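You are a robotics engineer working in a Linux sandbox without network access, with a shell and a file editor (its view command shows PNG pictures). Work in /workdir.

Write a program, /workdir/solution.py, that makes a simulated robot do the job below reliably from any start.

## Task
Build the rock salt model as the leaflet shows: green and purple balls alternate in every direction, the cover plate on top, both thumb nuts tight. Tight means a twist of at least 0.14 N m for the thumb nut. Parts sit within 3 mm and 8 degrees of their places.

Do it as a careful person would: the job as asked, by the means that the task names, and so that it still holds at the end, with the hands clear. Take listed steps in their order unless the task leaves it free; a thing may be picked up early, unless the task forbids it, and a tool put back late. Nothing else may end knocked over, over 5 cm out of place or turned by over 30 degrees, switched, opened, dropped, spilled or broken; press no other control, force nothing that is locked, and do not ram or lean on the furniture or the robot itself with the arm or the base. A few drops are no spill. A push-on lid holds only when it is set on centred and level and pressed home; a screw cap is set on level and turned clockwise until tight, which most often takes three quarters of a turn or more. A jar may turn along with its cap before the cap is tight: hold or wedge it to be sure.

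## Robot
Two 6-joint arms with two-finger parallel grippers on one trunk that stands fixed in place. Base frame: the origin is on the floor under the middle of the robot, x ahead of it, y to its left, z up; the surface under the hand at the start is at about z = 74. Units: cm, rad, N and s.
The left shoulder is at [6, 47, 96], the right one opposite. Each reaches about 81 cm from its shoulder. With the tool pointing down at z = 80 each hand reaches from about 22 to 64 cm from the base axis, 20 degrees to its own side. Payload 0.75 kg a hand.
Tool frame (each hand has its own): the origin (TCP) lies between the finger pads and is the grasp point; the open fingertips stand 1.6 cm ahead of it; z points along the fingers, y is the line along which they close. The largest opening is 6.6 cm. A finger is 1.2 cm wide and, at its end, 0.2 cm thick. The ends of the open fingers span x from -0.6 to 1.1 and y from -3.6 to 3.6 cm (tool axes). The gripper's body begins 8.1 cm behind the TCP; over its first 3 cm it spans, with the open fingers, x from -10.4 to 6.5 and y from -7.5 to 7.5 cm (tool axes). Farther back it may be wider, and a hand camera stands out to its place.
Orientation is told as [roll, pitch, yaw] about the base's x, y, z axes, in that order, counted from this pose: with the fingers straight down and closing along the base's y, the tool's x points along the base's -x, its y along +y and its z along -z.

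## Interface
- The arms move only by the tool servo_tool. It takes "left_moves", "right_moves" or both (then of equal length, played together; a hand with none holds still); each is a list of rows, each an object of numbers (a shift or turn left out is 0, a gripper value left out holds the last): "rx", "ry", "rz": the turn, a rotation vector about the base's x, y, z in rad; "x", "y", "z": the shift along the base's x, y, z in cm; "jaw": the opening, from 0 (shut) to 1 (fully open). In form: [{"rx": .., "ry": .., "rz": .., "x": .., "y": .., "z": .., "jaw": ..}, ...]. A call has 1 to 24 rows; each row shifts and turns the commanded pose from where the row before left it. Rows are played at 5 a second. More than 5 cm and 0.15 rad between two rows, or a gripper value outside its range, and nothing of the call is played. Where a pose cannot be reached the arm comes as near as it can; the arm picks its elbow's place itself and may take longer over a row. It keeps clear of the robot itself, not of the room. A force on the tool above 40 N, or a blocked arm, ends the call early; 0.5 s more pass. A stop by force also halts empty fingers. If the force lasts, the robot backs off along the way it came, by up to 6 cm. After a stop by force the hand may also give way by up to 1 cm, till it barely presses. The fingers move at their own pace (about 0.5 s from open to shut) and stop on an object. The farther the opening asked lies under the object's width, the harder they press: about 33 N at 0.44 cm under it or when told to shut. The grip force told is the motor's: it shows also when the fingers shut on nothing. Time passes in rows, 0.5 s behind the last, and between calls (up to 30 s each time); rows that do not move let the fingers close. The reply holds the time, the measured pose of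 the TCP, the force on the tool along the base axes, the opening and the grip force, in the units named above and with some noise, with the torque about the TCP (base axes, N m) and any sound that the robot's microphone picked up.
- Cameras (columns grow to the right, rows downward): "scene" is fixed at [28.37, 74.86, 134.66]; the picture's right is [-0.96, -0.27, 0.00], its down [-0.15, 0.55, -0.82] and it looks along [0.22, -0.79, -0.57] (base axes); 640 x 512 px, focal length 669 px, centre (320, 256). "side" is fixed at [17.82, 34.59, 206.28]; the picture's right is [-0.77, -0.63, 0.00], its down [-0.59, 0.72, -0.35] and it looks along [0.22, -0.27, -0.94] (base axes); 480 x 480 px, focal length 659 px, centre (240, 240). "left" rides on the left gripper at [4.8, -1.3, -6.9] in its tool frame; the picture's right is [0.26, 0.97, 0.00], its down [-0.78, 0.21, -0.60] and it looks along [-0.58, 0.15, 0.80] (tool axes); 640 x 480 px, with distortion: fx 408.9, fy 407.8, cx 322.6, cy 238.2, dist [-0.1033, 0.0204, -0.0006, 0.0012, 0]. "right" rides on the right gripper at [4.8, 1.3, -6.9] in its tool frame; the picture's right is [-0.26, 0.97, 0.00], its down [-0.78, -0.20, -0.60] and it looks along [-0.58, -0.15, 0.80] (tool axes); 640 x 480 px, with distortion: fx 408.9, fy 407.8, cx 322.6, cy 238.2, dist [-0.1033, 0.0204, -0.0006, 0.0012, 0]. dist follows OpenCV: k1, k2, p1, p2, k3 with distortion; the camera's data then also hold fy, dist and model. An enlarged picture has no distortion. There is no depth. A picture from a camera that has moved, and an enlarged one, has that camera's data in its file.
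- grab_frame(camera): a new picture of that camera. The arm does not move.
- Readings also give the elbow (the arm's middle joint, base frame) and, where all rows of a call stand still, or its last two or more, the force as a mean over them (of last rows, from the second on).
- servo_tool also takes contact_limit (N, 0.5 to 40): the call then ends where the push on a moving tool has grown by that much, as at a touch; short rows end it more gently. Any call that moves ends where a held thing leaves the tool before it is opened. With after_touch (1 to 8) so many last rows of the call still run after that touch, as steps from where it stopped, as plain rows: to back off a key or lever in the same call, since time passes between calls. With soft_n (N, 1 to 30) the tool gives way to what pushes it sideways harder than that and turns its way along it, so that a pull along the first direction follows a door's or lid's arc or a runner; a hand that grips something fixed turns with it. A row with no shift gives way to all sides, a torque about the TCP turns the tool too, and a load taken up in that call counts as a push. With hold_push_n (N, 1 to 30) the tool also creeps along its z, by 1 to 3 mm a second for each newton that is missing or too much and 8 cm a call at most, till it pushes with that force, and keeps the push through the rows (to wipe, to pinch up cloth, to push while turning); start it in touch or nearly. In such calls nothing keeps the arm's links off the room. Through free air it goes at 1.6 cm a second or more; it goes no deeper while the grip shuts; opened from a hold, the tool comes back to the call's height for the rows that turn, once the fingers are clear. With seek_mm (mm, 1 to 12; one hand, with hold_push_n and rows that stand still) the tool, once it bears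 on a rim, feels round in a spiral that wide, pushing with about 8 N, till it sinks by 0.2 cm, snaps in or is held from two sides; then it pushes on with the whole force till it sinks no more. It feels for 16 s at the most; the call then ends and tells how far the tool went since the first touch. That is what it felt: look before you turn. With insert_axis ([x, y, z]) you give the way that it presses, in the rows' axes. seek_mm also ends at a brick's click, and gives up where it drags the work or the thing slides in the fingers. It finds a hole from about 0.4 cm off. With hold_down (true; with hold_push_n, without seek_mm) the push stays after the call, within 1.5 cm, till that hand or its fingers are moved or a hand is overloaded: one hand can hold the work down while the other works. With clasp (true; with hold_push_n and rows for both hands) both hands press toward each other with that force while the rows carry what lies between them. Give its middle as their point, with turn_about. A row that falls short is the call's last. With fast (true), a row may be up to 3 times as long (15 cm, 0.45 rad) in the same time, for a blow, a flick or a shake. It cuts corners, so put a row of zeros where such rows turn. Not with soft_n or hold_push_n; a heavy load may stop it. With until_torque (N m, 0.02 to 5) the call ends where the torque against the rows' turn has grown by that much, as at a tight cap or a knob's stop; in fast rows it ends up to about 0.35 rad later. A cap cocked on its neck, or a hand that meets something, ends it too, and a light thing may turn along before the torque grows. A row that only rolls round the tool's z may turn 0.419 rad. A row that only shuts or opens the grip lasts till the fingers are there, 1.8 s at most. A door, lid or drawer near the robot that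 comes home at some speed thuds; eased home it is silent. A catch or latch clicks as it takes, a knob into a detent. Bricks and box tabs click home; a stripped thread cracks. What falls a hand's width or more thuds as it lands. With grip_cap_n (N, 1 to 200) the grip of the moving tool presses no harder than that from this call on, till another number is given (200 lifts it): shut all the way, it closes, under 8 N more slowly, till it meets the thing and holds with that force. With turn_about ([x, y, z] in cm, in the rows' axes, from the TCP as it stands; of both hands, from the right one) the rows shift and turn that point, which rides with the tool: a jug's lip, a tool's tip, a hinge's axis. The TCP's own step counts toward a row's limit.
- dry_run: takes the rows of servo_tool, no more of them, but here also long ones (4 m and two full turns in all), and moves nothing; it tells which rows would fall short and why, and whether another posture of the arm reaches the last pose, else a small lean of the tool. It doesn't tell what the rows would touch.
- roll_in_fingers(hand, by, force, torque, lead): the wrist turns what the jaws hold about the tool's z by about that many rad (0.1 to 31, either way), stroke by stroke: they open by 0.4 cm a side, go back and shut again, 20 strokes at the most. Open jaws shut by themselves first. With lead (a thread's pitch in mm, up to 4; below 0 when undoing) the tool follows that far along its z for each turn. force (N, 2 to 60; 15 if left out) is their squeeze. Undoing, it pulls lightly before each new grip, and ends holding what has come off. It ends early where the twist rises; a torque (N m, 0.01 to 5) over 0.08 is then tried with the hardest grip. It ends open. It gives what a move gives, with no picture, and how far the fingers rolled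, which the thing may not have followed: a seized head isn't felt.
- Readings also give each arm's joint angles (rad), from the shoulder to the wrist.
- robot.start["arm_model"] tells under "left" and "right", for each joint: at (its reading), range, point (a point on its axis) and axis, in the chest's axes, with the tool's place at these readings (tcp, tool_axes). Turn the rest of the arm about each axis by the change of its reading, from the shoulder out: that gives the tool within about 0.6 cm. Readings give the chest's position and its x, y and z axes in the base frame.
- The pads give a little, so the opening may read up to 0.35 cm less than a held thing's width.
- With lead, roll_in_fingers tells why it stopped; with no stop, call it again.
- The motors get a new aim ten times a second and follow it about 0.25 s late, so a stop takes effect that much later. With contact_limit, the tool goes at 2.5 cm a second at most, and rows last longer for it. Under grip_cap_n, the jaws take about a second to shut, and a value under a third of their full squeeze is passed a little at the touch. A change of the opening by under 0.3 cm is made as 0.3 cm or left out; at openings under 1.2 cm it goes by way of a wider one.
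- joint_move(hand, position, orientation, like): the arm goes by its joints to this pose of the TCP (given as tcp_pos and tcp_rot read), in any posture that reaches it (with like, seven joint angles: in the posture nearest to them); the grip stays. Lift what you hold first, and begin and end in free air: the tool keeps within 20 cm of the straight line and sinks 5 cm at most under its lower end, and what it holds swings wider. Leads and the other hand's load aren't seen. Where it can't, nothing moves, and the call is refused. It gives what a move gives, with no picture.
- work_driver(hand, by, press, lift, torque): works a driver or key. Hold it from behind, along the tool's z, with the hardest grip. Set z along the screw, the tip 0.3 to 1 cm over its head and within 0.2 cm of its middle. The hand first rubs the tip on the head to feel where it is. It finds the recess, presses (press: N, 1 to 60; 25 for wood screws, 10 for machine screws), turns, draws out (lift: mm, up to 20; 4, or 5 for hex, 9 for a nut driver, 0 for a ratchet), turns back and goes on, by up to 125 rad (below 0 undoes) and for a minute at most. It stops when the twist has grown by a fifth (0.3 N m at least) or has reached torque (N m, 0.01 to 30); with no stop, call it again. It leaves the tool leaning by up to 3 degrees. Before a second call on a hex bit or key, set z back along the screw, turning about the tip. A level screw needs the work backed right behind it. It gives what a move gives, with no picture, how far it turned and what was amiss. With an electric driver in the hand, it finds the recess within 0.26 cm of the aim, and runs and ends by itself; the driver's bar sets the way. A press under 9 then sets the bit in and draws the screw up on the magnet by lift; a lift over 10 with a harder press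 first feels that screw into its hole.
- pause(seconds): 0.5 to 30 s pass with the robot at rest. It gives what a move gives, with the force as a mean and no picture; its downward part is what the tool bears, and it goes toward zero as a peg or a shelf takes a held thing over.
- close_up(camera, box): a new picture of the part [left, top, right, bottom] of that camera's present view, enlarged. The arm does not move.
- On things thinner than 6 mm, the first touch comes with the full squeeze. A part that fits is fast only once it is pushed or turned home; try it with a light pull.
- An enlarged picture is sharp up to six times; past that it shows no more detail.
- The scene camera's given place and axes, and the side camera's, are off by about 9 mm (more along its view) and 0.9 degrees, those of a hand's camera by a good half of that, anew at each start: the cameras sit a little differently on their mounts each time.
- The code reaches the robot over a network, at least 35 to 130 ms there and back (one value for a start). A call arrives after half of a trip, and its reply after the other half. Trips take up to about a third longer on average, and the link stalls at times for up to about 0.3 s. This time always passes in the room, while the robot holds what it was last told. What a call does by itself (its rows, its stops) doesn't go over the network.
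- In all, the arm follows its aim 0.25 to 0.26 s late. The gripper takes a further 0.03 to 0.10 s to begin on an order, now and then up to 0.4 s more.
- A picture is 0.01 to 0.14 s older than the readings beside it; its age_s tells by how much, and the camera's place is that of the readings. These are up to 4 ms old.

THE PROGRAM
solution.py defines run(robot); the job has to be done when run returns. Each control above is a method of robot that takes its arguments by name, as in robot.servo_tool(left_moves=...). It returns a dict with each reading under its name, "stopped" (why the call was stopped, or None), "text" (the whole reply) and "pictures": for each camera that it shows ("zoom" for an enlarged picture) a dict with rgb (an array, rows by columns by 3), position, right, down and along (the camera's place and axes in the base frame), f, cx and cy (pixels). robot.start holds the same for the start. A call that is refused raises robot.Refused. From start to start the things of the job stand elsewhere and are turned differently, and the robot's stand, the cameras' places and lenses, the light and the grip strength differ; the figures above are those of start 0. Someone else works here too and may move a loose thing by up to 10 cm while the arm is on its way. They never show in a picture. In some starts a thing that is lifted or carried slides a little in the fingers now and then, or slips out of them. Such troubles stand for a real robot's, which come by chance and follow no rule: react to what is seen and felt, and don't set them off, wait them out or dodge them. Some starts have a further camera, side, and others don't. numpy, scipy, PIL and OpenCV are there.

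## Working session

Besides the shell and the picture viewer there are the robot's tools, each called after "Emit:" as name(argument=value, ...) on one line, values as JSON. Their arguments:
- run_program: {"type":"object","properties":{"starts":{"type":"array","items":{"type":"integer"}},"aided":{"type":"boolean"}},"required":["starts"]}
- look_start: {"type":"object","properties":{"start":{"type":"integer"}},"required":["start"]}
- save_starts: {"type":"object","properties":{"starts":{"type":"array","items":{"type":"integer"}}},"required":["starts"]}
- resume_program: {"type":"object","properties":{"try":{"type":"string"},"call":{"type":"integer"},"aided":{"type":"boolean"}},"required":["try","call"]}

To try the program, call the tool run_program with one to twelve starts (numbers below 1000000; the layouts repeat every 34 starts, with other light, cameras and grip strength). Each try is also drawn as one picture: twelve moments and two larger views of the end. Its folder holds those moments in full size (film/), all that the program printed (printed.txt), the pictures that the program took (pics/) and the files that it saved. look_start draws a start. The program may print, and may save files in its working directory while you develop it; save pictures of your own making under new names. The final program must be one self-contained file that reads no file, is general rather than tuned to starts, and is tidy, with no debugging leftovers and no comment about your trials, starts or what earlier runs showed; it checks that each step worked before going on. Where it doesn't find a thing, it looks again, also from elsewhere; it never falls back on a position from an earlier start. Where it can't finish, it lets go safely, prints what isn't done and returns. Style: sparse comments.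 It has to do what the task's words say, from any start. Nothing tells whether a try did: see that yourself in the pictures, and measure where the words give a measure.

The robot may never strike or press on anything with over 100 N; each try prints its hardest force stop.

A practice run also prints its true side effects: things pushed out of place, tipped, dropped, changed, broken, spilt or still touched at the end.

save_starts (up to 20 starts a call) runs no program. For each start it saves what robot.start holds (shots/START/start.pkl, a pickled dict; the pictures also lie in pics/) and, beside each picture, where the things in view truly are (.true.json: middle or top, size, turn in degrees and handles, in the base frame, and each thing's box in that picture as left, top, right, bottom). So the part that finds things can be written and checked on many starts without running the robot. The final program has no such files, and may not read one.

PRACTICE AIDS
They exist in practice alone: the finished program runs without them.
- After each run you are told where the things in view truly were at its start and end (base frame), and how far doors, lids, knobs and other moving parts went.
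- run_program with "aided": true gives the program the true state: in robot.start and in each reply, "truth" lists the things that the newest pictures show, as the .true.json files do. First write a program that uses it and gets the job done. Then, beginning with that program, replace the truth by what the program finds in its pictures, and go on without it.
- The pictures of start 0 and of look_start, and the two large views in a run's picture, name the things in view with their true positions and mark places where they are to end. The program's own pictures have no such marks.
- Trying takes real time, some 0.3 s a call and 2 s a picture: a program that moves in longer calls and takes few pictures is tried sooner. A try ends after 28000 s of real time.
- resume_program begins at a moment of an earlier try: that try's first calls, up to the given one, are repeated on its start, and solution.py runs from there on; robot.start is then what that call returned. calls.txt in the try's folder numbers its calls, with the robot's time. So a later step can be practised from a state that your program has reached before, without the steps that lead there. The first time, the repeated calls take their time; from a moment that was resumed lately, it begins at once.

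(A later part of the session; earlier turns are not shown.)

```bash
cd /workdir; cat src/25_things.py src/30_balls.py
```

```text
def around(axis, count):
    first = unit(np.cross(axis, [.1, 1, 0]))
    turn = np.arange(count)[:, None] * 2 * np.pi / count
    return np.cos(turn) * first + np.sin(turn) * np.cross(axis, first)


def segment(a, b, count, margin=.12):
    a, b = np.array(a, float), np.array(b, float)
    return np.c_[a + np.linspace(margin, 1 - margin, count)[:, None] * (b - a), np.tile(unit(b - a), (count, 1))]


def circle(centre, radius, count):
    turn = np.arange(count) * 2 * np.pi / count
    spokes = np.c_[np.cos(turn), np.sin(turn), np.zeros(count)]
    return np.c_[centre + radius * spokes, np.cross(UP, spokes)]


def flanks(foot, height, radius, eye, count):
    """The two sides of an upright cylinder as seen from `eye`."""
    toward = (eye - foot) * [1, 1, 0]
    share = min(radius / norm(toward), 1)
    side = np.cross(UP, unit(toward)) * np.sqrt(1 - share ** 2)
    feet = [foot + radius * (share * unit(toward) + sign * side) for sign in (1, -1)]
    return np.r_[segment(feet[0], feet[0] + UP * height, count, .05),
                 segment(feet[1] + UP * height, feet[1], count, .05)]


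def finger_edges(gap):
    """The fingertips' outline in the tool frame; each tangent runs with the finger on the same side."""
    corners = np.array([[1.527, 1.755, -2], [.815, .193, 1.555], [.815, -.006, 1.555],
                        [-.167, -.006, 1.552], [-1.457, .356, -2]]) + [0, gap / 2, 0]
    edges = np.r_[segment(*corners[:2], 8), segment(*corners[2:4], 6, .15), segment(*corners[3:], 8)]
    return np.r_[edges, edges * [1, -1, 1, -1, 1, -1]]


def limb(centre, radius, eye, count):
    """The outline of a sphere as seen from `eye`."""
    toward, share = unit(eye - centre), radius / norm(eye - centre)
    spokes = around(toward, count)
    return np.c_[centre + radius * (share * toward + np.sqrt(1 - share ** 2) * spokes), np.cross(toward, spokes)]


def facing(edges, centre, eye):
    return unit((edges[:, :3] - centre) * [1, 1, 0]) @ unit((eye - centre) * [1, 1, 0])


def visible(eye, points, spheres):
    rays, distance = unit(points - eye), norm(points - eye)
    free = np.ones(distance.shape, bool)
    for centre, radius in spheres:
        along = rays @ (centre - eye)
        free &= (norm(eye + along[..., None] * rays - centre) > radius + .15) | (along > distance - .05)
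        free &= norm(points - centre) > radius - .05
    return free


def axes_of(pose):
    return rot(np.r_[pose[4:], 0]) @ rot(UP * pose[3])


class Thing:
    """`pose` is its place, its turn and its lean. `rest` is the place's height over the table at the start."""

    def __init__(self, place, turn=0.):
        self.pose = np.r_[place, turn, 0, 0]

    @property
    def p(self):
        return self.pose[:3]

    @property
    def R(self):
        return axes_of(self.pose)

    def put(self, p, R):
        lean = np.cross(UP, R[:, 2])
        lean = unit(lean) * np.arctan2(norm(lean), R[2, 2])
        self.pose = np.r_[p, rotvec(rot(-lean) @ R)[2], lean[:2]]

    def world(self, points):
        return np.asarray(points, float) @ self.R.T + self.p

    def handle(self):
        """Where the fingertips' lowest corner goes to take it."""
        return self.p - UP * self.depth


class Ball(Thing):
    RADIUS = {"green": 2.04, "purple": 1.195}
    HALF_HEIGHT = {"green": 1.98, "purple": 1.08}
    GRASP_DEPTH = {"green": 1.15, "purple": .78}
    BOARD = 1.2

    def __init__(self, colour, place):
        super().__init__(place)
        self.colour, self.radius = colour, self.RADIUS[colour]
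        self.width, self.under, self.depth = 2 * self.radius, self.HALF_HEIGHT[colour], self.GRASP_DEPTH[colour]
        self.rest = self.BOARD + self.under

    def spheres(self):
        return [(self.p, self.radius)]


class Progress:
    """What is on the stand: the balls' colours on each rod, the plate, and the nuts' heights over the plate."""

    def __init__(self):
        self.stacks = {corner: [] for corner in Stand.CORNERS}
        self.covered = False
        self.nuts = {}
        self.tight = []

    def missing(self):
        counts = {"balls not on their rods": 12 - sum(map(len, self.stacks.values())),
                  "cover plate not on top": 1 - self.covered, "thumb nuts not tight": 2 - len(self.tight)}
        return ", ".join(f"{count} {what}" for what, count in counts.items() if count)


class Stand(Thing):
    """Its place is the middle of the base's top. Threaded rods stand on the diagonal x = y."""

    rest = 1.7
    HALF, PITCH, ROD = 6., 3.355, .243
    COLLAR, COLLAR_HEIGHT = .605, 1.
    THREAD, THREAD_TIP, PLAIN_TIP = 10.75, 12.05, 11.22
    FIRST_LEVEL, LEVEL, PLATE_TOP = 2.07, 3.07, 11.02
    THREADED, COLLARED = [(1, 1), (-1, -1)], [(-1, 1), (1, -1)]
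    CORNERS = THREADED + COLLARED
    STEPS = [(COLLARED, "purple"), (THREADED, "green"), (THREADED, "purple"),
             (COLLARED, "green"), (COLLARED, "purple"), (THREADED, "green")]

    def __init__(self, place, turn, progress):
        super().__init__(place, turn)
        self.progress = progress

    def rod(self, corner, height=0.):
        return np.r_[np.array(corner) * self.PITCH / 2, height]

    def tip(self, corner):
        return self.rod(corner, self.PLAIN_TIP if corner in self.COLLARED else self.THREAD_TIP)

    def balls(self):
        return [(self.rod(corner, self.FIRST_LEVEL + level * self.LEVEL), Ball.RADIUS[colour])
                for corner, stack in self.progress.stacks.items() for level, colour in enumerate(stack)]

    def edges(self, eye):
        square = self.HALF * np.array([[1, 1, 0], [-1, 1, 0], [-1, -1, 0], [1, -1, 0]])
        edges = [segment(a, b, 10) for a, b in zip(square, np.roll(square, -1, 0)) if (eye - a) @ (a + b) < 0]
        edges += [limb(centre, radius, eye, 14) for centre, radius in self.balls()]
        for corner in self.CORNERS:
            foot = self.rod(corner)
            edges.append(flanks(foot + UP * 2, self.THREAD - 2, self.ROD, eye, 14))
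            if corner in self.THREADED:
                rim = circle(foot + UP * self.THREAD, self.ROD, 16)
                edges.append(flanks(foot + UP * self.THREAD, 1., self.ROD, eye, 5))
                edges.append(rim[facing(rim, foot, eye) > .6])
            else:
                rim = circle(foot + UP * self.COLLAR_HEIGHT, self.COLLAR, 16)
                edges.append(rim[facing(rim, foot, eye) > -.7])
        edges = np.concatenate(edges)
        edges = edges[visible(eye, edges[:, :3], self.balls())]
        if self.progress.covered:
            plate = Plate(UP * self.PLATE_TOP)
            edges = np.r_[edges[visible(eye, edges[:, :3], plate.spheres())],
                          plate.edges(eye - plate.p) + np.r_[plate.p, 0, 0, 0]]
        for corner, height in self.progress.nuts.items():
            edges = edges[visible(eye, edges[:, :3], Nut(self.rod(corner, self.PLATE_TOP + height)).spheres())]
        return edges


class Plate(Thing):
    """Its place is the middle of its top."""

    rest, width, under, depth = 2.4, 5.6, .8, .95
    HOLE = .3
    HOLES = np.array([np.r_[corner, 0] for corner in Stand.CORNERS]) * Stand.PITCH / 2

    def spheres(self):
        return [(self.world([x, y, -.4]), .65) for x, y in itertools.product(np.linspace(-2.4, 2.4, 7), repeat=2)]

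    def edges(self, eye):
        square = self.width / 2 * np.array([[1, 1, 0], [-1, 1, 0], [-1, -1, 0], [1, -1, 0]])
        edges = [circle(hole, self.HOLE, 12) for hole in self.HOLES]
        for a, b in zip(square, np.roll(square, -1, 0)):
            edges.append(segment(a, b, 12))
            if unit(eye - a) @ unit(a + b) > .15:
                edges.append(segment(a - UP * self.under, b - UP * self.under, 8))
        return np.concatenate(edges)


class Nut(Thing):
    """Its place is the middle of its top."""

    width, under = 2.118, 1.432
    BAND, CHAMFER, BOSS, HOLE, MIDDLE = .905, .1, .762, .282, .5
    BOARD, TURN_DEPTH = .8, .97
    FREE = .55  # how far it drops onto a rod before the thread takes
    # The ways it can lie: upright, upside down, on its band, on band and boss. Its axes and its middle's height.
    WAYS = [(rot(lean), height) for leans, height in [([np.zeros(3)], .93), ([[3.14, 0, 0]], .5),
                                                      (1.57 * around(UP, 12), 1.06), (1.06 * around(UP, 12), 1.12)]
            for lean in leans]

    def middle(self):
        return self.world(-UP * self.MIDDLE)

    def handle(self):
        return self.middle() - UP * (.55 if self.R[2, 2] > -.5 else .2)

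    def spheres(self):
        return [(self.world(-UP * .6), 1.25)]

    def edges(self, eye):
        radius = self.width / 2
        edges = [flanks(-UP * self.BAND, self.BAND - self.CHAMFER, radius, eye, 6),
                 flanks(-UP * self.under, .3, self.BOSS, eye, 4)]
        for depth, size, side in (0, radius - self.CHAMFER, 1), (self.BAND, radius, -1), (self.under, self.BOSS, -1):
            rim, shows = circle(-UP * depth, size, 32), np.sign(side * (eye[2] + depth))
            edges.append(rim[(-shows * facing(rim, np.zeros(3), eye) > .3) | (shows > 0 and size == self.BOSS)])
            if shows > 0 and size < radius:
                edges.append(circle(-UP * depth, self.HOLE, 20))
        edges = np.concatenate(edges)
        for depth, size in (self.BAND, radius), (self.under, self.BOSS):
            rays = eye - edges[:, :3]
            way = (-depth - edges[:, 2:3]) / (rays[:, 2:] + 1e-9)
            beside = norm((edges[:, :3] + way * rays)[:, :2]) > size + .15
            edges = edges[beside | (way[:, 0] < 1e-6) | (way[:, 0] > 1)]
        return edges


def colour_mask(view, colour):
    r, g, b = cv2.split(cv2.GaussianBlur(view.image, (0, 0), 1.))
    if colour == "green":
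        return (g - np.maximum(r, b) > .2 * (g + 12)) & (g - r > .36 * (g + 12))
    return (b - g > .27 * (b + 12)) & (r - g > .06 * (b + 12)) & (b > r)


def cone(rays):
    """Axis and half angle of the cone through these rays."""
    axis = np.linalg.lstsq(rays, np.ones(len(rays)), rcond=None)[0]
    return unit(axis), np.arccos(min(1 / norm(axis), 1))


def search_ball(view, axis, angle):
    """The cone near a rough one whose outline shows best."""
    spokes = around(axis, 48)
    step = max(.016 * angle, .8 / view.f)
    grid = np.mgrid[-7:8, -7:8, -3:11].reshape(3, -1).T * step
    offsets = np.arange(-15, 22) * step
    lines = view.pixels(axis + np.tan(angle + offsets)[:, None, None] * spokes)
    contrast = norm(view.step(lines, unit(lines[-1] - lines[0]), max(1, step * view.f)))
    contrast = np.minimum(contrast, .45) * view.inside(lines)
    shifts = grid[:, :2] @ spokes[[0, 12]]
    index = np.rint((shifts @ spokes.T + grid[:, 2:] - offsets[0]) / step).astype(int)
    best = contrast[index, np.arange(48)].mean(1).argmax()
    return unit(axis + shifts[best]), angle + grid[best, 2]


def trace_ball(view, axis, angle, mask):
    """Sets a cone on a ball's outline. Returns it with the share of the outline seen, or None."""
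    for reach in (2.5 + .01 * angle * view.f, 2):
        spokes = around(axis, 120)
        pixels = view.pixels(axis + np.tan(angle) * spokes)
        normals = unit(view.pixels(axis + np.tan(angle + .001) * spokes) - pixels)
        shift, good = view.snap(pixels, normals, reach)
        good &= view.sample(pixels - (2 + .2 * angle * view.f) * normals, mask) > .5
        rays, used = view.rays(pixels + shift[:, None] * normals), good
        for limit in (1.5, .9, .6):
            if used.sum() < 25:
                return None
            axis, angle = cone(rays[used])
            used = good & (np.abs(np.arccos(rays @ axis) - angle) < max(limit / view.f, .006 * angle))
    return axis, angle, used.mean()


def see_balls(view, colour):
    """Centres, in the camera's frame, of the balls of one colour, each with the share of its outline seen."""
    mask = colour_mask(view, colour).astype(np.uint8)
    random, found = np.random.default_rng(0), []
    for contour in cv2.findContours(mask, cv2.RETR_EXTERNAL, cv2.CHAIN_APPROX_NONE)[0]:
        pixels = contour[view.inside(contour[:, 0], 1), 0]
        if len(pixels) < 20:
            continue
        rays = view.rays(pixels)
        for _ in range(5):
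            if len(rays) < 20:
                break
            first, spread = random.integers(0, len(rays), (200, 1)), random.integers(5, len(rays) // 3, (200, 1))
            a, b, c = rays[(first + spread * np.arange(3)) % len(rays)].transpose(1, 0, 2)
            axes = unit(np.cross(b - a, c - a))
            axes *= np.sign(axes[:, 2:])
            angles = np.arccos(np.clip((axes * a).sum(1), -1, 1))
            size = angles * view.f
            off = np.abs(np.arccos(np.clip(axes @ rays.T, -1, 1)) - angles[:, None]) * view.f
            hits = off < 1 + .008 * np.minimum(size, 150)[:, None]
            score = hits.sum(1) * ((size > 5) & (angles < .45) & (hits.sum(1) > 1.4 * size))
            if score.max() < 15:
                break
            axis, angle = cone(rays[hits[score.argmax()]])
            rays = rays[rays @ axis < np.cos(angle + 3 / view.f)]
            ball = trace_ball(view, *search_ball(view, axis, angle), mask.astype(np.float32))
            if ball and ball[2] > .3 and all(unit(other) @ ball[0] < np.cos(.3 * ball[1]) for other, _ in found):
                found.append((ball[0] * Ball.RADIUS[colour] / np.sin(ball[1]), ball[2]))
    return found
```

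```bash
cd /workdir; cat src/40_hand.py
```

```text
def marks(points, planes, weight, offset=0.):
    """Rows that each say: this point lies `offset` in front of this plane through the camera."""
    column = np.ones((len(planes), 1))
    return np.c_[column * points, planes, column * offset, column * np.reshape(weight, (-1, 1))]


def misfit(rows, local):
    return ((rows[:, 3:6] * local).sum(1) - rows[:, 6]) / norm(local) * rows[:, 7]


def ball_marks(view, centre, radius):
    bearing = marks(np.zeros(3), around(unit(centre), 4)[:2], view.f / .4)
    return np.r_[bearing, marks(np.zeros(3), unit(centre)[None], view.f * radius / norm(centre), norm(centre))]


class Hand(Arm):
    """An arm with its camera. It learns its calibration, and where things are, from its own pictures."""

    def __init__(self, robot, side):
        super().__init__(robot, side)
        self.table = 74.
        self.seen = []
        self.load = self.grip = None

    def place_camera(self, view):
        (p, R), (eye, axes) = self.true(view.q), self.eye()
        view.p, view.R = p + R @ eye, R @ axes
        return view

    def look(self, box=None):
        if box is None:
            view = View(self.robot.grab_frame(camera=self.side)["pictures"][self.side])
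        else:
            view = View(self.robot.close_up(camera=self.side, box=[int(v) for v in box])["pictures"]["zoom"])
        R = view.R @ self.mount[1].T
        view.q = self.q = self.inverse(view.p - R @ self.mount[0], R, model=self.forward)
        view.gap = self.gap
        if self.load:
            p, R = self.pose()
            self.load.put(p + R @ self.grip[0], R @ self.grip[1])
        return self.place_camera(view)

    def zoom(self, view, point, width):
        half = width * np.array([.5, .375])
        middle = np.clip(view.project(point), half, [view.width, view.height] - half)
        return self.look(np.r_[middle - half, middle + half])

    def vantage(self, target, azimuth, tilt, distance, roll=0.):
        """The pose from which the camera sees `target` clear of the fingers and their load."""
        R = attitude(azimuth, tilt) @ rot(UP * roll)
        eye, axes = self.eye()
        return target - R @ (eye + distance * axes @ unit([.4 * self.sign if self.load else 0, -.255, 1])), R

    def adjust(self):
        """Fits the calibration, the table's height and the things' places to all that was seen."""
        things = list({id(thing): thing for _, thing, _ in self.seen if thing}.values())
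        joints = np.array([q for q, _, _ in self.seen])
        rows = np.concatenate([rows for _, _, rows in self.seen])
        sighting = np.repeat(np.arange(len(self.seen)), [len(rows) for _, _, rows in self.seen])
        owner = np.array([things.index(thing) if thing else -1 for _, thing, _ in self.seen])[sighting]
        rests = np.array([thing.rest for thing in things])
        before = np.array([thing.pose[:4] for thing in things]).reshape(-1, 4)
        count = len(self.cal)

        def residuals(x):
            cal, table, poses = x[:count], x[count], x[count + 1:].reshape(-1, 4)
            (p, R), (eye, axes) = self.true(joints, cal), self.eye(cal)
            poses0 = np.r_[poses, np.zeros((1, 4))]
            world = apply(rot(poses0[:, 3:] * UP)[owner], rows[:, :3]) + poses0[owner, :3]
            tool = np.where(owner[:, None] < 0, rows[:, :3], ((world - p[sighting])[:, None] @ R[sighting])[:, 0])
            return np.r_[misfit(rows, (tool - eye) @ axes), cal / self.CAL_SIGMA, (table - 74) / .5,
                         (poses[:, 2] - table - rests) / .03, (poses - before).ravel() / 10]

        x = solve(residuals, np.r_[self.cal, self.table, before.ravel()], len(rows))
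        self.cal, self.table = x[:count], x[count]
        for thing, pose in zip(things, x[count + 1:].reshape(-1, 4)):
            thing.pose[:4] = pose
        return np.median(np.abs(residuals(x)[:len(rows)]))

    def note_fingers(self, view, search=False):
        edges = finger_edges(view.gap)
        eye, axes = self.eye()
        if search:
            grid = np.mgrid[-1.5:1.51:.1, -1.5:1.51:.1, -1.5:1.51:.1].reshape(3, -1).T
            pixels, normals = view.across((edges[:, :3] - eye - grid[:, None]) @ axes, edges[:, 3:] @ axes)
            score = np.clip(view.step(pixels, normals, 3).mean(-1), -.2, .6).mean(1)
            eye = eye + grid[score.argmax()]
        pixels, normals = view.across((edges[:, :3] - eye) @ axes, edges[:, 3:] @ axes)
        shift, good = view.snap(pixels, normals, 5, rising=True)
        good &= view.step(pixels + shift[:, None] * normals, normals, 3).mean(-1) > .3
        if good.sum() > 20:
            planes = view.planes(pixels + shift[:, None] * normals, normals)
            self.seen.append((view.q, None, marks(edges[good, :3], planes[good], view.f)))

    def spot_balls(self, view, slack):
        """The balls on the boards that a picture shows, each with its centre in the camera's frame."""
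        found = []
        for colour in Ball.RADIUS:
            for centre, share in see_balls(view, colour):
                ball, ray = Ball(colour, view.p + view.R @ centre), view.R @ centre
                drop = self.table + ball.rest - view.p[2]
                if share > .5 and abs(ray[2] - drop) < slack + .05 * abs(drop):
                    found.append((ball, centre))
        return found

    def note_balls(self, view, balls, slack):
        """Matches the balls in a picture to `balls`, which may all be off by `slack`, and adds the new ones."""
        found = [(ball, centre) for ball, centre in self.spot_balls(view, slack) if norm(centre) < 40]
        shifts = [known.p - ball.p for ball, _ in found for known in balls
                  if known.colour == ball.colour and norm(known.p - ball.p) < slack + 1.5]

        def twin(ball, shift):
            near = [known for known in balls if known.colour == ball.colour and norm(known.p - ball.p - shift) < 2.2]
            return near[0] if near else None

        shift = max(shifts, default=np.zeros(3),
                    key=lambda s: sum(bool(twin(ball, s)) for ball, _ in found) - .1 * norm(s))
        for ball, centre in found:
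            known = twin(ball, shift)
            if not known:
                balls.append(ball)
            self.seen.append((view.q, known or ball, ball_marks(view, centre, ball.radius)))

    def unhidden(self, view, local):
        """Which points, in the camera's frame, are in the picture and not behind a finger."""
        eye, axes = self.eye()
        rays = unit(local)
        free = view.inside(view.pixels(local), 6) & (rays[..., 2] > .6)
        edges = finger_edges(view.gap)[[0, 8, 14, 22, 30, 36]]
        planes = unit(np.cross(edges[:, :3] - eye, edges[:, 3:])) @ axes
        behind = rays @ planes.T < .012
        return free & ~behind[..., :3].all(-1) & ~behind[..., 3:].all(-1)

    def outline(self, view, thing):
        edges = thing.edges((view.p - thing.p) @ thing.R)
        points = thing.world(edges[:, :3])
        spheres = self.load.spheres() if self.load and self.load is not thing else []
        return edges[self.unhidden(view, view.local(points)) & visible(view.p, points, spheres)]

    def search(self, view, thing, span, step, turns=(0,), axes=np.eye(3)):
        """Shifts a thing along two axes and turns it about the third to where its edges show best.

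        Returns their contrast.
        """
        edges = self.outline(view, thing)
        shifts = np.mgrid[-span:span + step / 2:step, -span:span + step / 2:step, 0:1].reshape(3, -1).T @ axes.T
        width = max(1.5, .5 * step * view.f / norm(thing.p - view.p))
        best = 0, thing.p, thing.R
        for turn in turns if len(edges) else ():
            R = rot(axes[:, 2] * turn) @ thing.R
            local = view.local(edges[:, :3] @ R.T + thing.p + shifts[:, None])
            score = np.minimum(norm(view.step(*view.across(local, edges[:, 3:] @ R.T @ view.R), width)), .7).mean(1)
            if score.max() > best[0]:
                best = score.max(), thing.p + shifts[score.argmax()], R
        thing.put(*best[1:])
        return best[0]

    def trace(self, view, thing, reach):
        edges = self.outline(view, thing)
        if len(edges) < 12:
            return np.zeros((0, 8)), 12
        pixels, normals = view.across(view.local(thing.world(edges[:, :3])), edges[:, 3:] @ thing.R.T @ view.R)
        shift, good = view.snap(pixels, normals, reach)
        planes = view.planes(pixels + shift[:, None] * normals, normals)
        return marks(edges[good, :3], planes[good], min(view.f, 600)), len(edges)

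    def fit(self, view, thing, sigma, reaches=(5, 3, 2)):
        """Sets a thing on its edges in a picture. Returns the share of them that agree, and their marks."""
        before, sigma = thing.pose.copy(), np.repeat(sigma, [2, 1, 1, 2])

        def residuals(pose):
            local = view.local(rows[:, :3] @ axes_of(pose).T + pose[:3])
            return np.r_[misfit(rows, local), (pose - before) / sigma]

        for reach in reaches:
            rows, count = self.trace(view, thing, reach)
            if len(rows) < 12:
                return 0., rows
            thing.pose = solve(residuals, thing.pose, len(rows), 5)
        return (np.abs(residuals(thing.pose)[:len(rows)]) < 1).sum() / count, rows

    def sight(self, view, thing, span, sigma, turns=(0,), axes=np.eye(3)):
        """Corrects the pose of a thing that is about where it was. Returns whether it is."""
        before = thing.pose.copy()
        share = self.fit(view, thing, sigma)[0]
        if share < .8:
            near, thing.pose = thing.pose, before.copy()
            self.search(view, thing, span, span / 10, turns, axes)
            self.search(view, thing, span / 8, span / 40, axes=axes)
            other = self.fit(view, thing, sigma)[0]
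            if other < share + .08:
                thing.pose = near
            share = max(share, other)
        if share < .5:
            thing.pose = before
        return share >= .5

    def top_view(self, view, height, scale):
        """The picture laid onto a level plane: its points, their log colours and which of them show."""
        points = np.mgrid[25:85:scale, -45:45:scale, height:height + .5][..., 0].transpose(1, 2, 0)
        local = view.local(points)
        shown = self.unhidden(view, local) & (norm(local) < 50)
        shown &= visible(view.p, points, self.load.spheres() if self.load else [])
        return points, np.log(view.sample(view.pixels(local)) + 10), shown

    def spot_stand(self, view, progress):
        """Looks for the dark square of the base, then for the turn at which collars, threads and balls fit."""
        points, colours, shown = self.top_view(view, self.table + Stand.rest, .2)
        if not shown.any():
            return None
        r, g, b = cv2.GaussianBlur(colours, (0, 0), 1.5).transpose(2, 0, 1)
        green = g - (r + b) / 2
        dark = (g < np.median(g[shown]) - .12) & (green < np.percentile(green[shown], 70) - .07)
        balls = (colour_mask(view, "green") | colour_mask(view, "purple")).astype(np.float32)
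        shown &= view.sample(view.project(points), balls) < .5
        votes = np.where(shown, np.where(dark, 1, -1), 0).astype(np.float32)
        offsets = np.mgrid[-10:10.1:.2, -10:10.1:.2].transpose(1, 2, 0)
        best = .2, None, None
        for turn in np.arange(-45, 45, 5) * DEG:
            reach = np.abs(offsets @ rot(UP * turn)[:2, :2]).max(-1)
            kernel = (reach < Stand.HALF) * 1. - ((reach > Stand.HALF + .4) & (reach < Stand.HALF + 2))
            score = cv2.filter2D(votes, -1, kernel / np.abs(kernel).sum(), borderType=cv2.BORDER_CONSTANT)
            if score.max() > best[0]:
                best = score.max(), points[np.unravel_index(score.argmax(), score.shape)], turn
        if best[1] is None:
            return None
        found = []
        for quarter in (0, np.pi / 2):
            stand = Stand(best[1], best[2] + quarter, progress)
            self.search(view, stand, .9, .1, np.arange(-4, 5) * DEG)
            self.search(view, stand, .2, .03)
            share = self.fit(view, stand, [1, .3, .1, 1e-4])[0]
            found.append((self.search(view, stand, 0, .01), share, stand))
        _, share, stand = max(found, key=lambda item: item[0])
        return stand if share > .55 else None

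    def spots(self, view, height, measure, inner, outer, least):
        """Points on a level plane at which `measure` of the log colours stands out, the clearest first."""
        points, colours, shown = self.top_view(view, height, .1)
        reach = norm(np.mgrid[-2.5:2.51:.1, -2.5:2.51:.1].transpose(1, 2, 0))
        middle, ring = reach < inner, (reach >= outer[0]) & (reach < outer[1])
        score = cv2.filter2D(measure(*cv2.split(colours)), -1, middle / middle.sum() - ring / ring.sum()) * shown
        peaks = (score > least) & (score == cv2.dilate(score, np.ones((int(14 * outer[1]) | 1,) * 2)))
        return points[peaks][np.argsort(-score[peaks])]

    def spot_plate(self, view):
        holes = self.spots(view, self.table + Plate.rest, lambda r, g, b: -g, .18, (.45, .8), .35)[:40]
        rings = view.project(holes[:, None] + .6 * around(UP, 12))
        holes = holes[view.sample(rings)[..., 2].mean(1) > 1.2 * np.median(view.image)] if len(holes) else holes
        best = .7, None
        for a, b in itertools.permutations(holes[:12], 2):
            scale = Stand.PITCH / norm(b - a)
            if .93 < scale < 1.13:
                centre = view.p + ((a + b + np.cross(UP, b - a)) / 2 - view.p) * scale
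                plate = Plate(centre, wrap(np.arctan2(*(b - a)[1::-1]), np.pi / 2))
                if self.search(view, plate, .2, .05) > .25:
                    share = self.fit(view, plate, [.5, .5, .1, 1e-4])[0]
                    best = max(best, (share, plate), key=lambda item: item[0])
        return best[1]

    def spot_brass(self, view, height):
        """Places near a level plane of brass-coloured things the size of a nut."""
        def yellow(r, g, b):
            return np.minimum(r, g) - b

        return [point for point in self.spots(view, height, yellow, .9, (1.5, 2.2), .15)[:12]
                if np.median(yellow(*np.log(view.sample(view.project(point + .6 * around(UP, 12))) + 10).T)) > .48]

    def spot_nut(self, view, point, floors):
        """Makes out a nut in line with `point` that lies, any way up, at about one of these heights."""
        found, ray = [], point - view.p
        for axes, height in Nut.WAYS:
            guesses = []
            for floor in floors:
                nut = Nut(point)
                nut.put(view.p + ray * (floor + height - view.p[2]) / ray[2] + axes[:, 2] * Nut.MIDDLE, axes)
                guesses.append((self.search(view, nut, .56, .07), nut))
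            nut = max(guesses, key=lambda guess: guess[0])[1]
            self.search(view, nut, .09, .03)
            share = self.fit(view, nut, [.3, .3, 1e-4, .1 if abs(axes[2, 2]) < .9 else 1e-4])[0]
            found.append((self.search(view, nut, 0, .01), share, nut))
        contrast, share, nut = max(found, key=lambda item: item[0] * item[1])
        return nut if share > .55 and contrast > .25 else None
```

```bash
cd /workdir; sed -n 1,330p src/50_job.py
```

```text
class Worker(Hand):
    """A hand that finds, fetches and fits the parts."""

    # The fingertips' lowest corner in the tool frame when the hand leans forward, and when it leans back.
    TIP, HEEL = np.array([.815, 0, 1.555]), np.array([-.167, 0, 1.552])
    BODY = np.array([*itertools.product((-2, 2), np.linspace(-7.5, 7.5, 7), (-8.1, -11)),
                     *itertools.product((-4, 0, 6.5), (-4, 0, 4), (-8.1, -11, -15, -20))])
    CRUISE = 18.5
    CARRY_FORCE, SPIN_FORCE, FULL_FORCE = 20, 10, 200
    TURN_TILT = 43 * DEG
    TIGHT = .06

    def __init__(self, robot, side, progress):
        super().__init__(robot, side)
        self.progress = progress
        self.balls, self.stand = [], None
        self.board = self.pose()[0]
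        self.origin = None

    def travel(self, p, R, gap=None, height=CRUISE):
        """Goes up, across and down."""
        level, (at, axes) = self.table + height, self.pose()
        stops = [(np.r_[at[:2], level], axes)] * int(at[2] < level - 1)
        stops += [(np.r_[p[:2], max(p[2], level)], R)] + [(p, R)] * int(p[2] < level)
        path = [self.q]
        for place, axes in stops:
            path += self.line(self.within_reach(place, axes), axes, path[-1], 3.5)
        return self.follow(path[1:], gap)

    def observe(self, target, tilt, distance, swing=0, roll=0, height=CRUISE):
        p, R = self.vantage(target, self.bearing(target) + swing * DEG, tilt * DEG, distance, roll * DEG)
        self.travel(np.r_[p[:2], max(p[2], self.table + height)], R, height=height)
        return self.look()

    def park(self):
        azimuth = self.bearing(self.board)
        self.travel(np.r_[(self.board - 6 * heading(azimuth))[:2], self.table + self.CRUISE], attitude(azimuth, .45))

    def scan(self, spot, first=None):
        """Looks over the table within reach till `spot` finds something in a picture."""
        places = [self.shoulder + reach * heading(-self.sign * inward * DEG)
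                  for reach, inward in itertools.product((62, 45), (42, 20, 62, 0))]
        for place in [first] * (first is not None) + places:
            found = spot(self.observe(np.r_[place[:2], self.table + 2], 12, 27))
            if found:
                return found

    def survey(self):
        """Calibrates the arm and its camera on the balls of its side and on the stand."""
        self.cal, self.table, self.seen, self.balls = np.zeros_like(self.cal), 74., [], []

        def own(balls):
            return [ball for ball in balls if ball.p[1] * self.sign > 0]

        def spot(view):
            return own(ball for ball, _ in self.spot_balls(self.place_camera(view), 5))

        view = self.look()
        self.note_fingers(view, search=True)
        self.adjust()
        near, balls = spot(view) or self.scan(spot), []
        if not near:
            raise Failed(f"the {self.side} hand sees no balls on its side")
        for i, (swing, tilt, roll, distance) in enumerate([(0, 5, 0, 27), (-25, 15, -25, 24), (35, 30, 0, 22),
                                                           (20, 5, 25, 21), (45, 28, -20, 19), (-35, 30, 25, 22)]):
            self.board = np.r_[np.mean([ball.p[:2] for ball in near], 0), self.table + 3]
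            view = self.observe(self.board, tilt, distance, self.sign * swing, roll, 11 if i else self.CRUISE)
            self.note_fingers(view)
            self.note_balls(view, balls, 4 if i < 3 else 2)
            self.adjust()
            near = own(balls) or near
        self.balls = own(balls)
        self.find_stand()
        for swing, tilt, distance, height in [(0, 15, 25, 3), (-25, 25, 20, 5), (0, 32, 14, 9),
                                              (-45, 40, 13, 10), (40, 40, 13, 10)]:
            view = self.observe(self.stand.p + UP * height, tilt, distance, swing, height=16.5)
            self.search(view, self.stand, .6, .05)
            share, rows = self.fit(view, self.stand, [1, .1, .1, 1e-4])
            if share < .55:
                return False
            self.seen.append((view.q, self.stand, rows))
            left_over = self.adjust()
        return left_over < .4

    def find_stand(self):
        def spot(view):
            return self.spot_stand(view, self.progress)

        stand = self.stand
        for _ in range(3):
            stand = self.scan(spot, stand and stand.p)
            closer = stand and spot(self.observe(stand.p + UP * 4, 15, 25))
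            if closer:
                if self.stand:
                    closer.pose[3] = self.stand.pose[3] + wrap(closer.pose[3] - self.stand.pose[3], np.pi)
                self.stand = closer
                return
        raise Failed(f"the {self.side} hand doesn't find the stand")

    def sight_stand(self, view):
        return self.sight(view, self.stand, .6, [.2, .05, .02, 1e-4], np.arange(-4, 5, 2) * DEG)

    def stand_moved(self, view):
        """Whether the little that shows of the stand speaks against its known place."""
        stand = Stand(self.stand.p, self.stand.pose[3], self.progress)
        return len(self.outline(view, stand)) > 20 and self.fit(view, stand, [.2, .05, .02, 1e-4], (8, 4, 2))[0] < .3

    def find_ball(self, colour):
        def spot(view):
            self.balls = [ball for ball, _ in self.spot_balls(view, .6)
                          if norm(ball.p - self.shoulder) < 72 and norm((ball.p - self.stand.p)[:2]) > 5]
            return [ball for ball in self.balls if ball.colour == colour]

        balls = [ball for ball in self.balls if ball.colour == colour] or self.scan(spot, self.board)
        if not balls:
            raise Failed(f"no {colour} ball is found")
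        ball = min(balls, key=lambda ball: norm(ball.p - self.shoulder))
        self.balls.remove(ball)
        return ball

    def find_plate(self):
        plate = self.scan(self.spot_plate, self.origin and self.origin[0])
        return plate and (self.spot_plate(self.observe(plate.p, 20, 25, height=16)) or plate)

    def find_nut(self):
        """Looks for a loose nut within reach: on the table, a board or the stand's base, then on the plate."""
        tried = [self.nut(corner).p for corner in self.progress.nuts]

        def spot(view, floors=self.table + np.array([0, Nut.BOARD, Stand.rest])):
            level = np.mean(floors) + 1
            for point in self.spot_brass(view, level):
                if norm((point - self.shoulder)[:2]) > 76 or any(norm(point - other) < 1.8 for other in tried):
                    continue
                tried.append(point)
                for swing in 0, 35 * self.sign:
                    view = self.observe(point, 20, 25, swing, height=16)
                    for place in [p for p in self.spot_brass(view, level) if norm(p - point) < 2.5][:1]:
                        nut = self.spot_nut(self.zoom(view, place, 160), place, floors)
                        if nut:
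                            return nut

        top = self.stand.p + UP * Stand.PLATE_TOP
        return self.scan(spot, self.origin and self.origin[0]) or spot(self.observe(top, 15, 22), top[2:])

    def locate(self, view, thing):
        """Corrects the place of a loose part. Returns whether it is about where it was."""
        if not isinstance(thing, Ball):
            return self.sight(view, thing, 1.5, [.3, .1, .05, 1e-4], np.arange(-9, 10, 3) * DEG)
        rays = [view.R @ centre for centre, _ in see_balls(view, thing.colour)]
        rays = [ray for ray in rays if norm(view.p + ray - thing.p) < 2.5]
        if rays:
            thing.pose[:3] = view.p + rays[0] * (thing.p[2] - view.p[2]) / rays[0][2]
        return bool(rays)

    def strain(self, p, R):
        """How awkward a pose is: near the arm's full stretch, near a straight wrist, or close to the model."""
        q, body = self.posture(p, R), self.BODY @ R.T + p
        low = body[body[:, 2] < self.table + 16]
        crowding = 7 - norm(low[:, :2] - self.stand.p[:2]).min(initial=7)
        return (100 * max(0, .36 - q[4]) ** 2 + max(0, abs(q[3]) - 1.8) + max(0, self.stretch(p, R) - 56.3) ** 2
                + 3 * crowding)

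    def plan(self, thing, corner):
        """Tool axes for taking a part and for fitting it. They lean alike, so the part stays level."""
        place, tip = thing.handle(), self.stand.world(self.stand.tip(corner)) + UP * 2
        quarters = np.arange(-1, 2) * np.pi / 2
        if isinstance(thing, Plate):
            takes, fits = (wrap(item.pose[3], np.pi / 2) + quarters for item in (thing, self.stand))
        else:
            takes, fits = np.arange(-70, 71, 10) * DEG, [self.bearing(tip)]
        # Parts are reached over the emptied peg board, where there is room for the gripper's body.
        best = 0 if isinstance(thing, Ball) else np.arctan2(*(thing.p - self.board)[1::-1])
        plans = []
        for tilt in np.arange(24, 47, 2) * DEG:
            take = min((self.strain(place - attitude(a, tilt) @ self.TIP, attitude(a, tilt)) + .5 * abs(a - best), a)
                       for a in takes)
            fit = min((self.strain(tip - attitude(a, tilt) @ self.TIP, attitude(a, tilt)), a) for a in fits)
            plans.append((take[0] + fit[0] + tilt, attitude(take[1], tilt), attitude(fit[1], tilt)))
        return min(plans, key=lambda plan: plan[0])[1:]

    def holding(self):
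        return .55 * self.load.width < self.gap < self.load.width + .2

    def tip(self, R):
        return self.TIP if R[2, 0] < 0 else self.HEEL

    def pick(self, thing, R):
        def goal(height):
            return np.r_[thing.handle()[:2], max(thing.handle()[2], self.table + .3) + height]

        opening, tip = min(thing.width + 1.5, MAX_GAP), self.tip(R)
        self.travel(goal(4.5) - R @ tip, R, opening)
        for _ in range(3):
            turn = thing.pose[3]
            if not self.locate(self.look(), thing):
                return False
            if isinstance(thing, Plate):
                R = rot(UP * wrap(thing.pose[3] - turn, np.pi / 2)) @ R
            self.move(goal(2.5) - R @ tip, R, 1.5)
            self.line_up(tip, goal(2.5), R, .15)
            self.sink(2.5, 1.)
            there = self.locate(self.look(), thing)
            p, axes = self.pose()
            if there and norm(p + axes @ tip - goal(0)) < .4:
                self.jaws(0, self.CARRY_FORCE)
                self.load, self.origin = thing, (p, axes)
                self.grip = axes.T @ (thing.p - p) * [1, 0, 1], axes.T @ thing.R
                if self.holding():
                    self.move(p + UP * 3, R, 1.2)
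                    if self.holding():
                        return True
                self.load = None
                self.jaws(opening)
            self.move(goal(4.5) - R @ tip, R)
        return False

    def sight_load(self, view):
        """Measures how the load lies in the fingers. Returns whether it could."""
        load, (p, R) = self.load, self.pose()
        if not self.holding():
            return False
        if isinstance(load, Ball):
            for centre, _ in see_balls(view, load.colour):
                if norm(view.p + view.R @ centre - load.p) < 1.5:
                    load.pose[:3] = view.p + view.R @ centre
        else:
            if isinstance(load, Nut):
                view = self.zoom(view, load.middle(), 200)
            # Seen edge-on, the whole top would fit any one straight edge, so such turns are left out.
            turns = [turn for turn in np.arange(-20, 21, 4) * DEG
                     if rot(R[:, 1] * turn) @ load.R[:, 2] @ unit(view.p - load.p) > .1]
            if not self.sight(view, load, .8, [.15, .15, .03, .03], turns, R[:, [2, 0, 1]]):
                return False
        self.grip = R.T @ (load.p - p), R.T @ load.R
        return True

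    def entry(self, corner, R):
        """Where the load meets the rod's tip, and the tool axes near `R` that set it level and square."""
        pose = Thing(np.zeros(3))
        pose.put(np.zeros(3), R @ self.grip[1])
        square = wrap(self.stand.pose[3] - pose.pose[3], np.pi / 2) if isinstance(self.load, Plate) else 0
        return (self.stand.world(self.stand.tip(corner)) + UP * self.load.under,
                rot(UP * square) @ rot(-np.r_[pose.pose[4:], 0]) @ R)

    def insert(self, entry):
        """Lowers the load onto the tip, step by step as it goes in. Returns whether it is on."""
        load = self.load
        room = Nut.FREE if isinstance(load, Nut) else 1.
        for _ in range(3):
            self.sink(load.p[2] - entry[2] + room + .1, .4)
            if not self.sight_load(self.look()):
                return False
            off, depth = (entry - load.p) * [1, 1, 0], entry[2] - load.p[2]
            if depth > .6 * room and norm(off) < .6:
                return True
            if depth < .12 or norm(off) > .6:
                return False
            if norm(off) > .25:
                self.move(self.pose()[0] + off, pace=.5)
        return False

    def thread(self, corner, R):
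        """Sets the load on its rod, or the plate on all four, and lets go. Returns whether that worked."""
        load, approach, found, pushes = self.load, True, False, 0
        shift, shifts = np.zeros(3), itertools.cycle([0, -.12, .12, -.22, .22])
        for _ in range(14):
            entry, R = self.entry(corner, R)
            if approach:
                back = 4 * isinstance(load, Plate) * unit(R[:, 2] * [1, 1, 0])
                self.travel(entry + UP * (3 if back.any() else 1.5) - back - R @ self.grip[0], R)
                view = self.look()
                if not self.sight_load(view):
                    return False
                if isinstance(load, Plate):
                    if self.stand_moved(view):
                        return False
                elif not (self.sight_stand(view) or found):
                    self.find_stand()
                    found = True
                    continue
                entry, R = self.entry(corner, R)
                self.move(entry + UP * 1.5 - R @ self.grip[0], R, 1.5)
            self.move(entry + shift + UP * .55 - R @ self.grip[0], R, 1.)
            self.line_up(self.grip[0], entry + shift + UP * .55, R, .12 if isinstance(load, Ball) else .08)
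            view = self.look()
            if not self.sight_load(view):
                return False
            approach = not (isinstance(load, Plate) or self.sight_stand(view) or found)
            entry = self.entry(corner, R)[0]
            if approach or norm((load.p - entry - shift)[:2]) > (.2 if isinstance(load, Ball) else .13):
                continue
            if self.insert(entry):
                if not isinstance(load, Nut):
                    self.sink(load.p[2] - self.stand.p[2] - (10.3 if isinstance(load, Ball) else Stand.PLATE_TOP))
                self.release()
                return True
            shift, pushes = next(shifts) * unit(R[:, 2] * [1, 1, 0]), pushes + 1
            self.move(self.pose()[0] + UP * 2.5, R, 1.)
            if not self.holding() or pushes == (2 if isinstance(load, Ball) else 6):
                break
        return False

    def release(self):
        self.jaws(self.load.width + (.8 if isinstance(self.load, Ball) else 1.5))
        self.load = None
        p, R = self.pose()
        self.move(p + UP * 4 - R[:, 2], R, 2.)

    def set_down(self, p, R):
        self.travel(p + UP * 2.5, R)
        if self.holding():
            self.line_up(np.zeros(3), p + UP * 2.5, R, .12)
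            self.sink(2.4)
            self.release()

    def put_back(self):
        if self.load and self.holding():
            self.set_down(*self.origin)
        self.load = None
        if self.gap < Nut.width + .5:
            self.jaws(Nut.width + 2)

    def roll_over(self, nut):
        """Brings a nut that lies on its side or upside down nearer to upright, on the free table by the robot.

        Between taking it and setting it down the hand changes its lean, and the nut rolls with it.
        """
        inward, outward = -self.sign * DEG, self.bearing(self.stand.p)
```

```bash
cd /workdir; sed -n 330,640p src/50_job.py
```

```text
        inward, outward = -self.sign * DEG, self.bearing(self.stand.p)
        spot = np.r_[(self.shoulder + 42 * heading(outward + 8 * inward))[:2], self.table + 1.15]
        easiest = heading(outward + 83 * inward)

        def options(place, tilts):
            turns = [attitude(self.bearing(place) + swing * inward, tilt * DEG)
                     for swing, tilt in itertools.product(range(-60, 101, 10), tilts)]
            return [(self.strain(place - R @ self.tip(R), R), R) for R in turns]

        def cost(take, put):
            axis = take[1].T @ nut.R[:, 2]
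            askew, after = np.arcsin(min(abs(axis[1]), norm(axis[::2]))), put[1] @ axis
            left_to_do = 2 * (1 - after[2]) if after[2] > .85 else 3 - 2 * abs(after @ easiest) + max(-after[2], 0)
            return take[0] + put[0] + 8 * askew ** 2 + left_to_do

        takes = options(nut.handle(), (-25, 25, 45) if norm(nut.p - spot) < 6 else (25, 35, 45))
        (_, take), (_, put) = min(itertools.product(takes, options(spot, (-25, 25, 45))), key=lambda pair: cost(*pair))
        if self.pick(nut, take):
            self.origin = spot - put @ (self.grip[0] - self.grip[1][:, 2] * Nut.MIDDLE), put
        self.put_back()

    def confirm(self, corner):
        """Whether the last ball on this rod shows at its seat."""
        stack = self.progress.stacks[corner]
        seat = self.stand.rod(corner, Stand.FIRST_LEVEL + (len(stack) - 1) * Stand.LEVEL)
        for swing in (0, 30, -30):
            view = self.observe(self.stand.p + UP * 5, 24, 22, swing)
            if not self.sight_stand(view):
                self.find_stand()
                continue
            eye, radius = (view.p - self.stand.p) @ self.stand.R, Ball.RADIUS[stack[-1]]
            toward = unit(eye - seat)
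            points = seat + radius * np.concatenate([np.cos(a) * toward + np.sin(a) * around(toward, 16)
                                                     for a in (.3, .6, .9)])
            points = points[visible(eye, points, [ball for ball in self.stand.balls() if norm(ball[0] - seat) > .1])]
            local = view.local(self.stand.world(points))
            pixels = view.pixels(local[self.unhidden(view, local)])
            mask = colour_mask(view, stack[-1]).astype(np.float32)
            if len(pixels) > 10 and view.sample(pixels, mask).mean() > .6:
                return True
        return False

    def add(self, thing, corner):
        take, fit = self.plan(thing, corner)
        if isinstance(thing, Plate):
            # The plate will hide the stand, so the stand is sighted first, from the same posture.
            for _ in range(2):
                self.travel(self.stand.world(self.stand.tip(corner)) + UP * 1.8 - fit @ self.TIP, fit)
                if self.sight_stand(self.look()):
                    break
                self.find_stand()
        done = self.pick(thing, take) and self.thread(corner, fit)
        self.put_back()
        return done

    def add_ball(self, colour, corner):
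        for _ in range(5):
            if self.add(self.find_ball(colour), corner):
                self.progress.stacks[corner].append(colour)
                if self.confirm(corner):
                    return
                self.progress.stacks[corner].pop()
            self.balls = []
        raise Failed(f"a {colour} ball isn't on its rod")

    def add_plate(self):
        for _ in range(4):
            plate = self.find_plate()
            if plate and self.add(plate, (0, 0)):
                self.progress.covered = True
                if any(self.sight_stand(self.observe(self.stand.p + UP * Stand.PLATE_TOP, 35, 13, swing))
                       for swing in (0, 25)):
                    return
                self.progress.covered = False
        raise Failed("the cover plate isn't on the stand")

    def add_nut(self, corner):
        """Returns whether this hand found a nut and set it on the rod."""
        for _ in range(10):
            nut = self.find_nut()
            if not nut:
                break
            if nut.R[2, 2] < .9:
                self.roll_over(nut)
            elif self.add(nut, corner):
                self.progress.nuts[corner] = Stand.THREAD_TIP - Stand.PLATE_TOP + Nut.under - Nut.FREE
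                return True
        self.park()
        return False

    def nut(self, corner):
        return Nut(self.stand.world(self.stand.rod(corner, Stand.PLATE_TOP + self.progress.nuts[corner])))

    def sweep(self, corner):
        """The azimuths from which this hand can hold a nut, clear of the other one."""
        grip = self.nut(corner).p - UP * Nut.TURN_DEPTH
        others = [unit(self.nut(other).p - grip) for other in self.progress.nuts if other != corner]
        return [a for a in self.bearing(grip) + np.arange(-45, 46, 3) * DEG
                if self.stretch(grip - attitude(a, self.TURN_TILT) @ self.TIP, attitude(a, self.TURN_TILT)) < 57.3
                and all(heading(a) @ other > -.5 for other in others)]

    def arc(self, grips, azimuths, rows):
        """Joint readings that swing the leaning hand round its fingertips, from one place and azimuth to another."""
        turns = [(t, attitude(azimuths[0] + t * (azimuths[1] - azimuths[0]), self.TURN_TILT)) for t in eased(rows)]
        return [self.posture(grips[0] + t * (grips[1] - grips[0]) - R @ self.TIP, R) for t, R in turns]

    def fingertips(self):
        p, R = self.pose()
        return p + R @ self.TIP

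    def twist(self):
        return self.torque[2] - np.cross(self.fingertips() - self.pose()[0], self.force)[2] / 100

    def sight_nut(self, view, corner):
        """Measures a nut's height over the plate. Returns where to hold it, or None if it isn't where it was."""
        if self.sight_stand(view):
            nut = self.nut(corner)
            if self.sight(view, nut, .4, [.06, .1, 1e-4, 1e-4], axes=np.eye(3)[:, [2, 0, 1]]):
                self.progress.nuts[corner] = nut.p[2] - self.stand.p[2] - Stand.PLATE_TOP
                return nut.p - UP * Nut.TURN_DEPTH

    def straddle(self, corner):
        """Sets the open fingers round a nut, at the start of the sweep. Returns whether the nut is there."""
        for swing in (20, 0, -20):
            grip = self.sight_nut(self.observe(self.nut(corner).p - UP, 42, 12, swing, height=16.5), corner)
            if grip is not None:
                R = attitude(max(self.sweep(corner)), self.TURN_TILT)
                self.travel(grip + UP * 3 - R @ self.TIP, R, Nut.width + 2, 16.5)
                self.move(grip + UP * 2 - R @ self.TIP, R, 1.)
                self.line_up(self.TIP, grip + UP * 2, R, .15)
                self.sink(1.7)
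                return True
            self.find_stand()
        return False

    def strokes(self, corner):
        """Turns a nut clockwise by swinging the leaning hand round its axis. Yields the twist of each stroke.

        The swing is rehearsed with open fingers till it runs true, lest it lift the nut or drag the stand.
        Ends when the hand has to be set on anew.
        """
        sweep = self.sweep(corner)
        knots = np.linspace(max(sweep), min(sweep), 5)
        wind_up, at = knots[0] + 7 * DEG, knots[0]
        self.learn(1)
        grips = np.tile(self.fingertips(), (5, 1))
        last, lean, true, misses = grips[0].copy(), None, False, 0
        while misses < 8:
            back = self.arc([last, grips[0]], [at, wind_up], 16) + self.arc(grips[[0, 0]], [wind_up, knots[0]], 5)
            places = [None if self.follow(back, learn=0) else self.sight_nut(self.look(), corner)]
            if places[0] is None:
                return
            tips, twists = [self.fingertips()], []
            miss = tips[0] - places[0]
            live = true and norm(miss) < .3
            if live:
                self.jaws(0, self.FULL_FORCE if self.seated(corner) else self.SPIN_FORCE)
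                if abs(self.gap + .1 - Nut.width) > .25:
                    return
            course = grips - np.outer(np.arange(5), UP) * .04 * live
            for i in range(4):
                if self.follow(self.arc(course[i:i + 2], knots[i:i + 2], 6), learn=0):
                    return
                tips.append(self.fingertips())
                twists.append(self.twist())
                if lean is None:
                    places.append(self.sight_nut(self.look(), corner))
            last, at = course[-1], knots[-1]
            if lean is None:
                if any(place is None for place in places):
                    return
                lean = np.array(places) - places[0]
            errors = np.array(tips) - tips[0] - lean
            if live:
                self.jaws(Nut.width + 2)
                misses = 0
                yield np.array(twists)
            else:
                true, misses = norm(errors).max() < .25, misses + 1
                grips -= (.4 if true else .8) * errors
            grips -= (.35 if true else .8) * miss

    def seated(self, corner):
        return self.progress.nuts[corner] < Nut.under + .1

    def nip_up(self, corner):
        """Gives a seated nut a last short turn, eased by the fingertips holding the plate down beside it.

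        That leaves it tighter than the pads' friction alone can. Returns whether it was done.
        """
        middle = min(self.sweep(corner)[4:-4], key=lambda a: abs(wrap(a - self.stand.pose[3] + np.pi / 4, np.pi / 2)))
        wind_up, start, end = middle + np.array([19, 12, -12]) * DEG
        self.learn(1)
        last, grip, at = self.fingertips(), self.fingertips(), np.arctan2(*self.pose()[1][1::-1, 2])
        for _ in range(5):
            self.follow(self.arc([last, grip], [at, wind_up], 14) + self.arc([grip] * 2, [wind_up, start], 5), learn=0)
            place = self.sight_nut(self.look(), corner)
            if place is None:
                return False
            miss = self.fingertips() - place
            if norm(miss) < .2:
                break
            last, grip, at = grip, grip - .7 * miss, start
        else:
            return False
        self.jaws(Nut.width + .4)
        self.follow(self.arc([grip, grip - UP], [start] * 2, 6), learn=0)
        done = abs(self.fingertips()[2] - self.stand.p[2] - Stand.PLATE_TOP) < .25
        if done:
            self.jaws(0, self.FULL_FORCE)
            done = not self.follow(self.arc([grip - UP] * 2, [start, end], 8), learn=0)
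            self.jaws(Nut.width + .5)
        self.move(self.pose()[0] + UP * 1.5, pace=.5)
        return done

    def tighten(self, corner):
        """Runs a nut down with a light grip and tightens it with the full one. Returns False if it comes off.

        The fingers slip before the thread can strip. The twist is told against that of the free-running strokes.
        """
        free, tight, count = [], 0, 0
        for _ in range(5):
            if not self.straddle(corner):
                return False
            for twists in self.strokes(corner) if tight < 3 else ():
                count += 1
                if self.seated(corner) and len(free) > 2:
                    tight += np.mean(twists - np.median(free, 0)) > self.TIGHT
                else:
                    free.append(twists)
                if tight == 3 or count > 45:
                    break
            done = tight == 3 and any([self.nip_up(corner), self.nip_up(corner)])
            self.jaws(Nut.width + 2)
            self.move(self.pose()[0] + UP * 4, pace=2.)
            if done:
                return True
            if count > 45 and tight < 3:
                break
        raise Failed("a thumb nut isn't tight")


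def prepare(hands):
    for hand in hands:
        hand.stand = hands[0].stand
        if not any(hand.survey() for _ in range(3)):
            raise Failed(f"the {hand.side} hand can't make sense of its pictures")
        hand.park()


def fasten(hands, corner):
    left, right = hands
    progress = right.progress
    for _ in range(3):
        fetcher = next((hand for hand in (right, left, right) if hand.add_nut(corner)), None)
        if not fetcher:
            raise Failed("no thumb nut can be found within reach and set on its rod")
        turner = max(hands, key=lambda hand: len(hand.sweep(corner)) + 2 * (hand is right))
        if turner is not fetcher:
            fetcher.park()
        tight = turner.tighten(corner)
        turner.park()
        if tight:
            progress.tight.append(corner)
            return
        del progress.nuts[corner]
    raise Failed("a thumb nut doesn't stay on its rod")


def build(hands, progress):
    left, right = hands
    for step, (corners, colour) in enumerate(Stand.STEPS):
        for hand, corner in zip(hands, sorted(corners, key=lambda c: -left.stand.world(left.stand.rod(c))[1])):
            if len(progress.stacks[corner]) <= step // 2:
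                hand.add_ball(colour, corner)
                hand.park()
    if not progress.covered:
        right.add_plate()
    for corner in sorted(Stand.THREADED, key=lambda c: -norm(right.stand.world(right.stand.rod(c)) - right.shoulder)):
        if corner not in progress.tight:
            fasten(hands, corner)


def run(robot):
    progress = Progress()
    hands = [Worker(robot, side, progress) for side in ("left", "right")]
    try:
        prepare(hands)
        build(hands, progress)
        print("The rock salt model is built.")
    except (Failed, robot.Refused, np.linalg.LinAlgError) as trouble:
        print(f"Not done: {progress.missing()}. Reason: {trouble}.")
        for hand in hands:
            with contextlib.suppress(robot.Refused):
                hand.put_back()
                hand.park()
```

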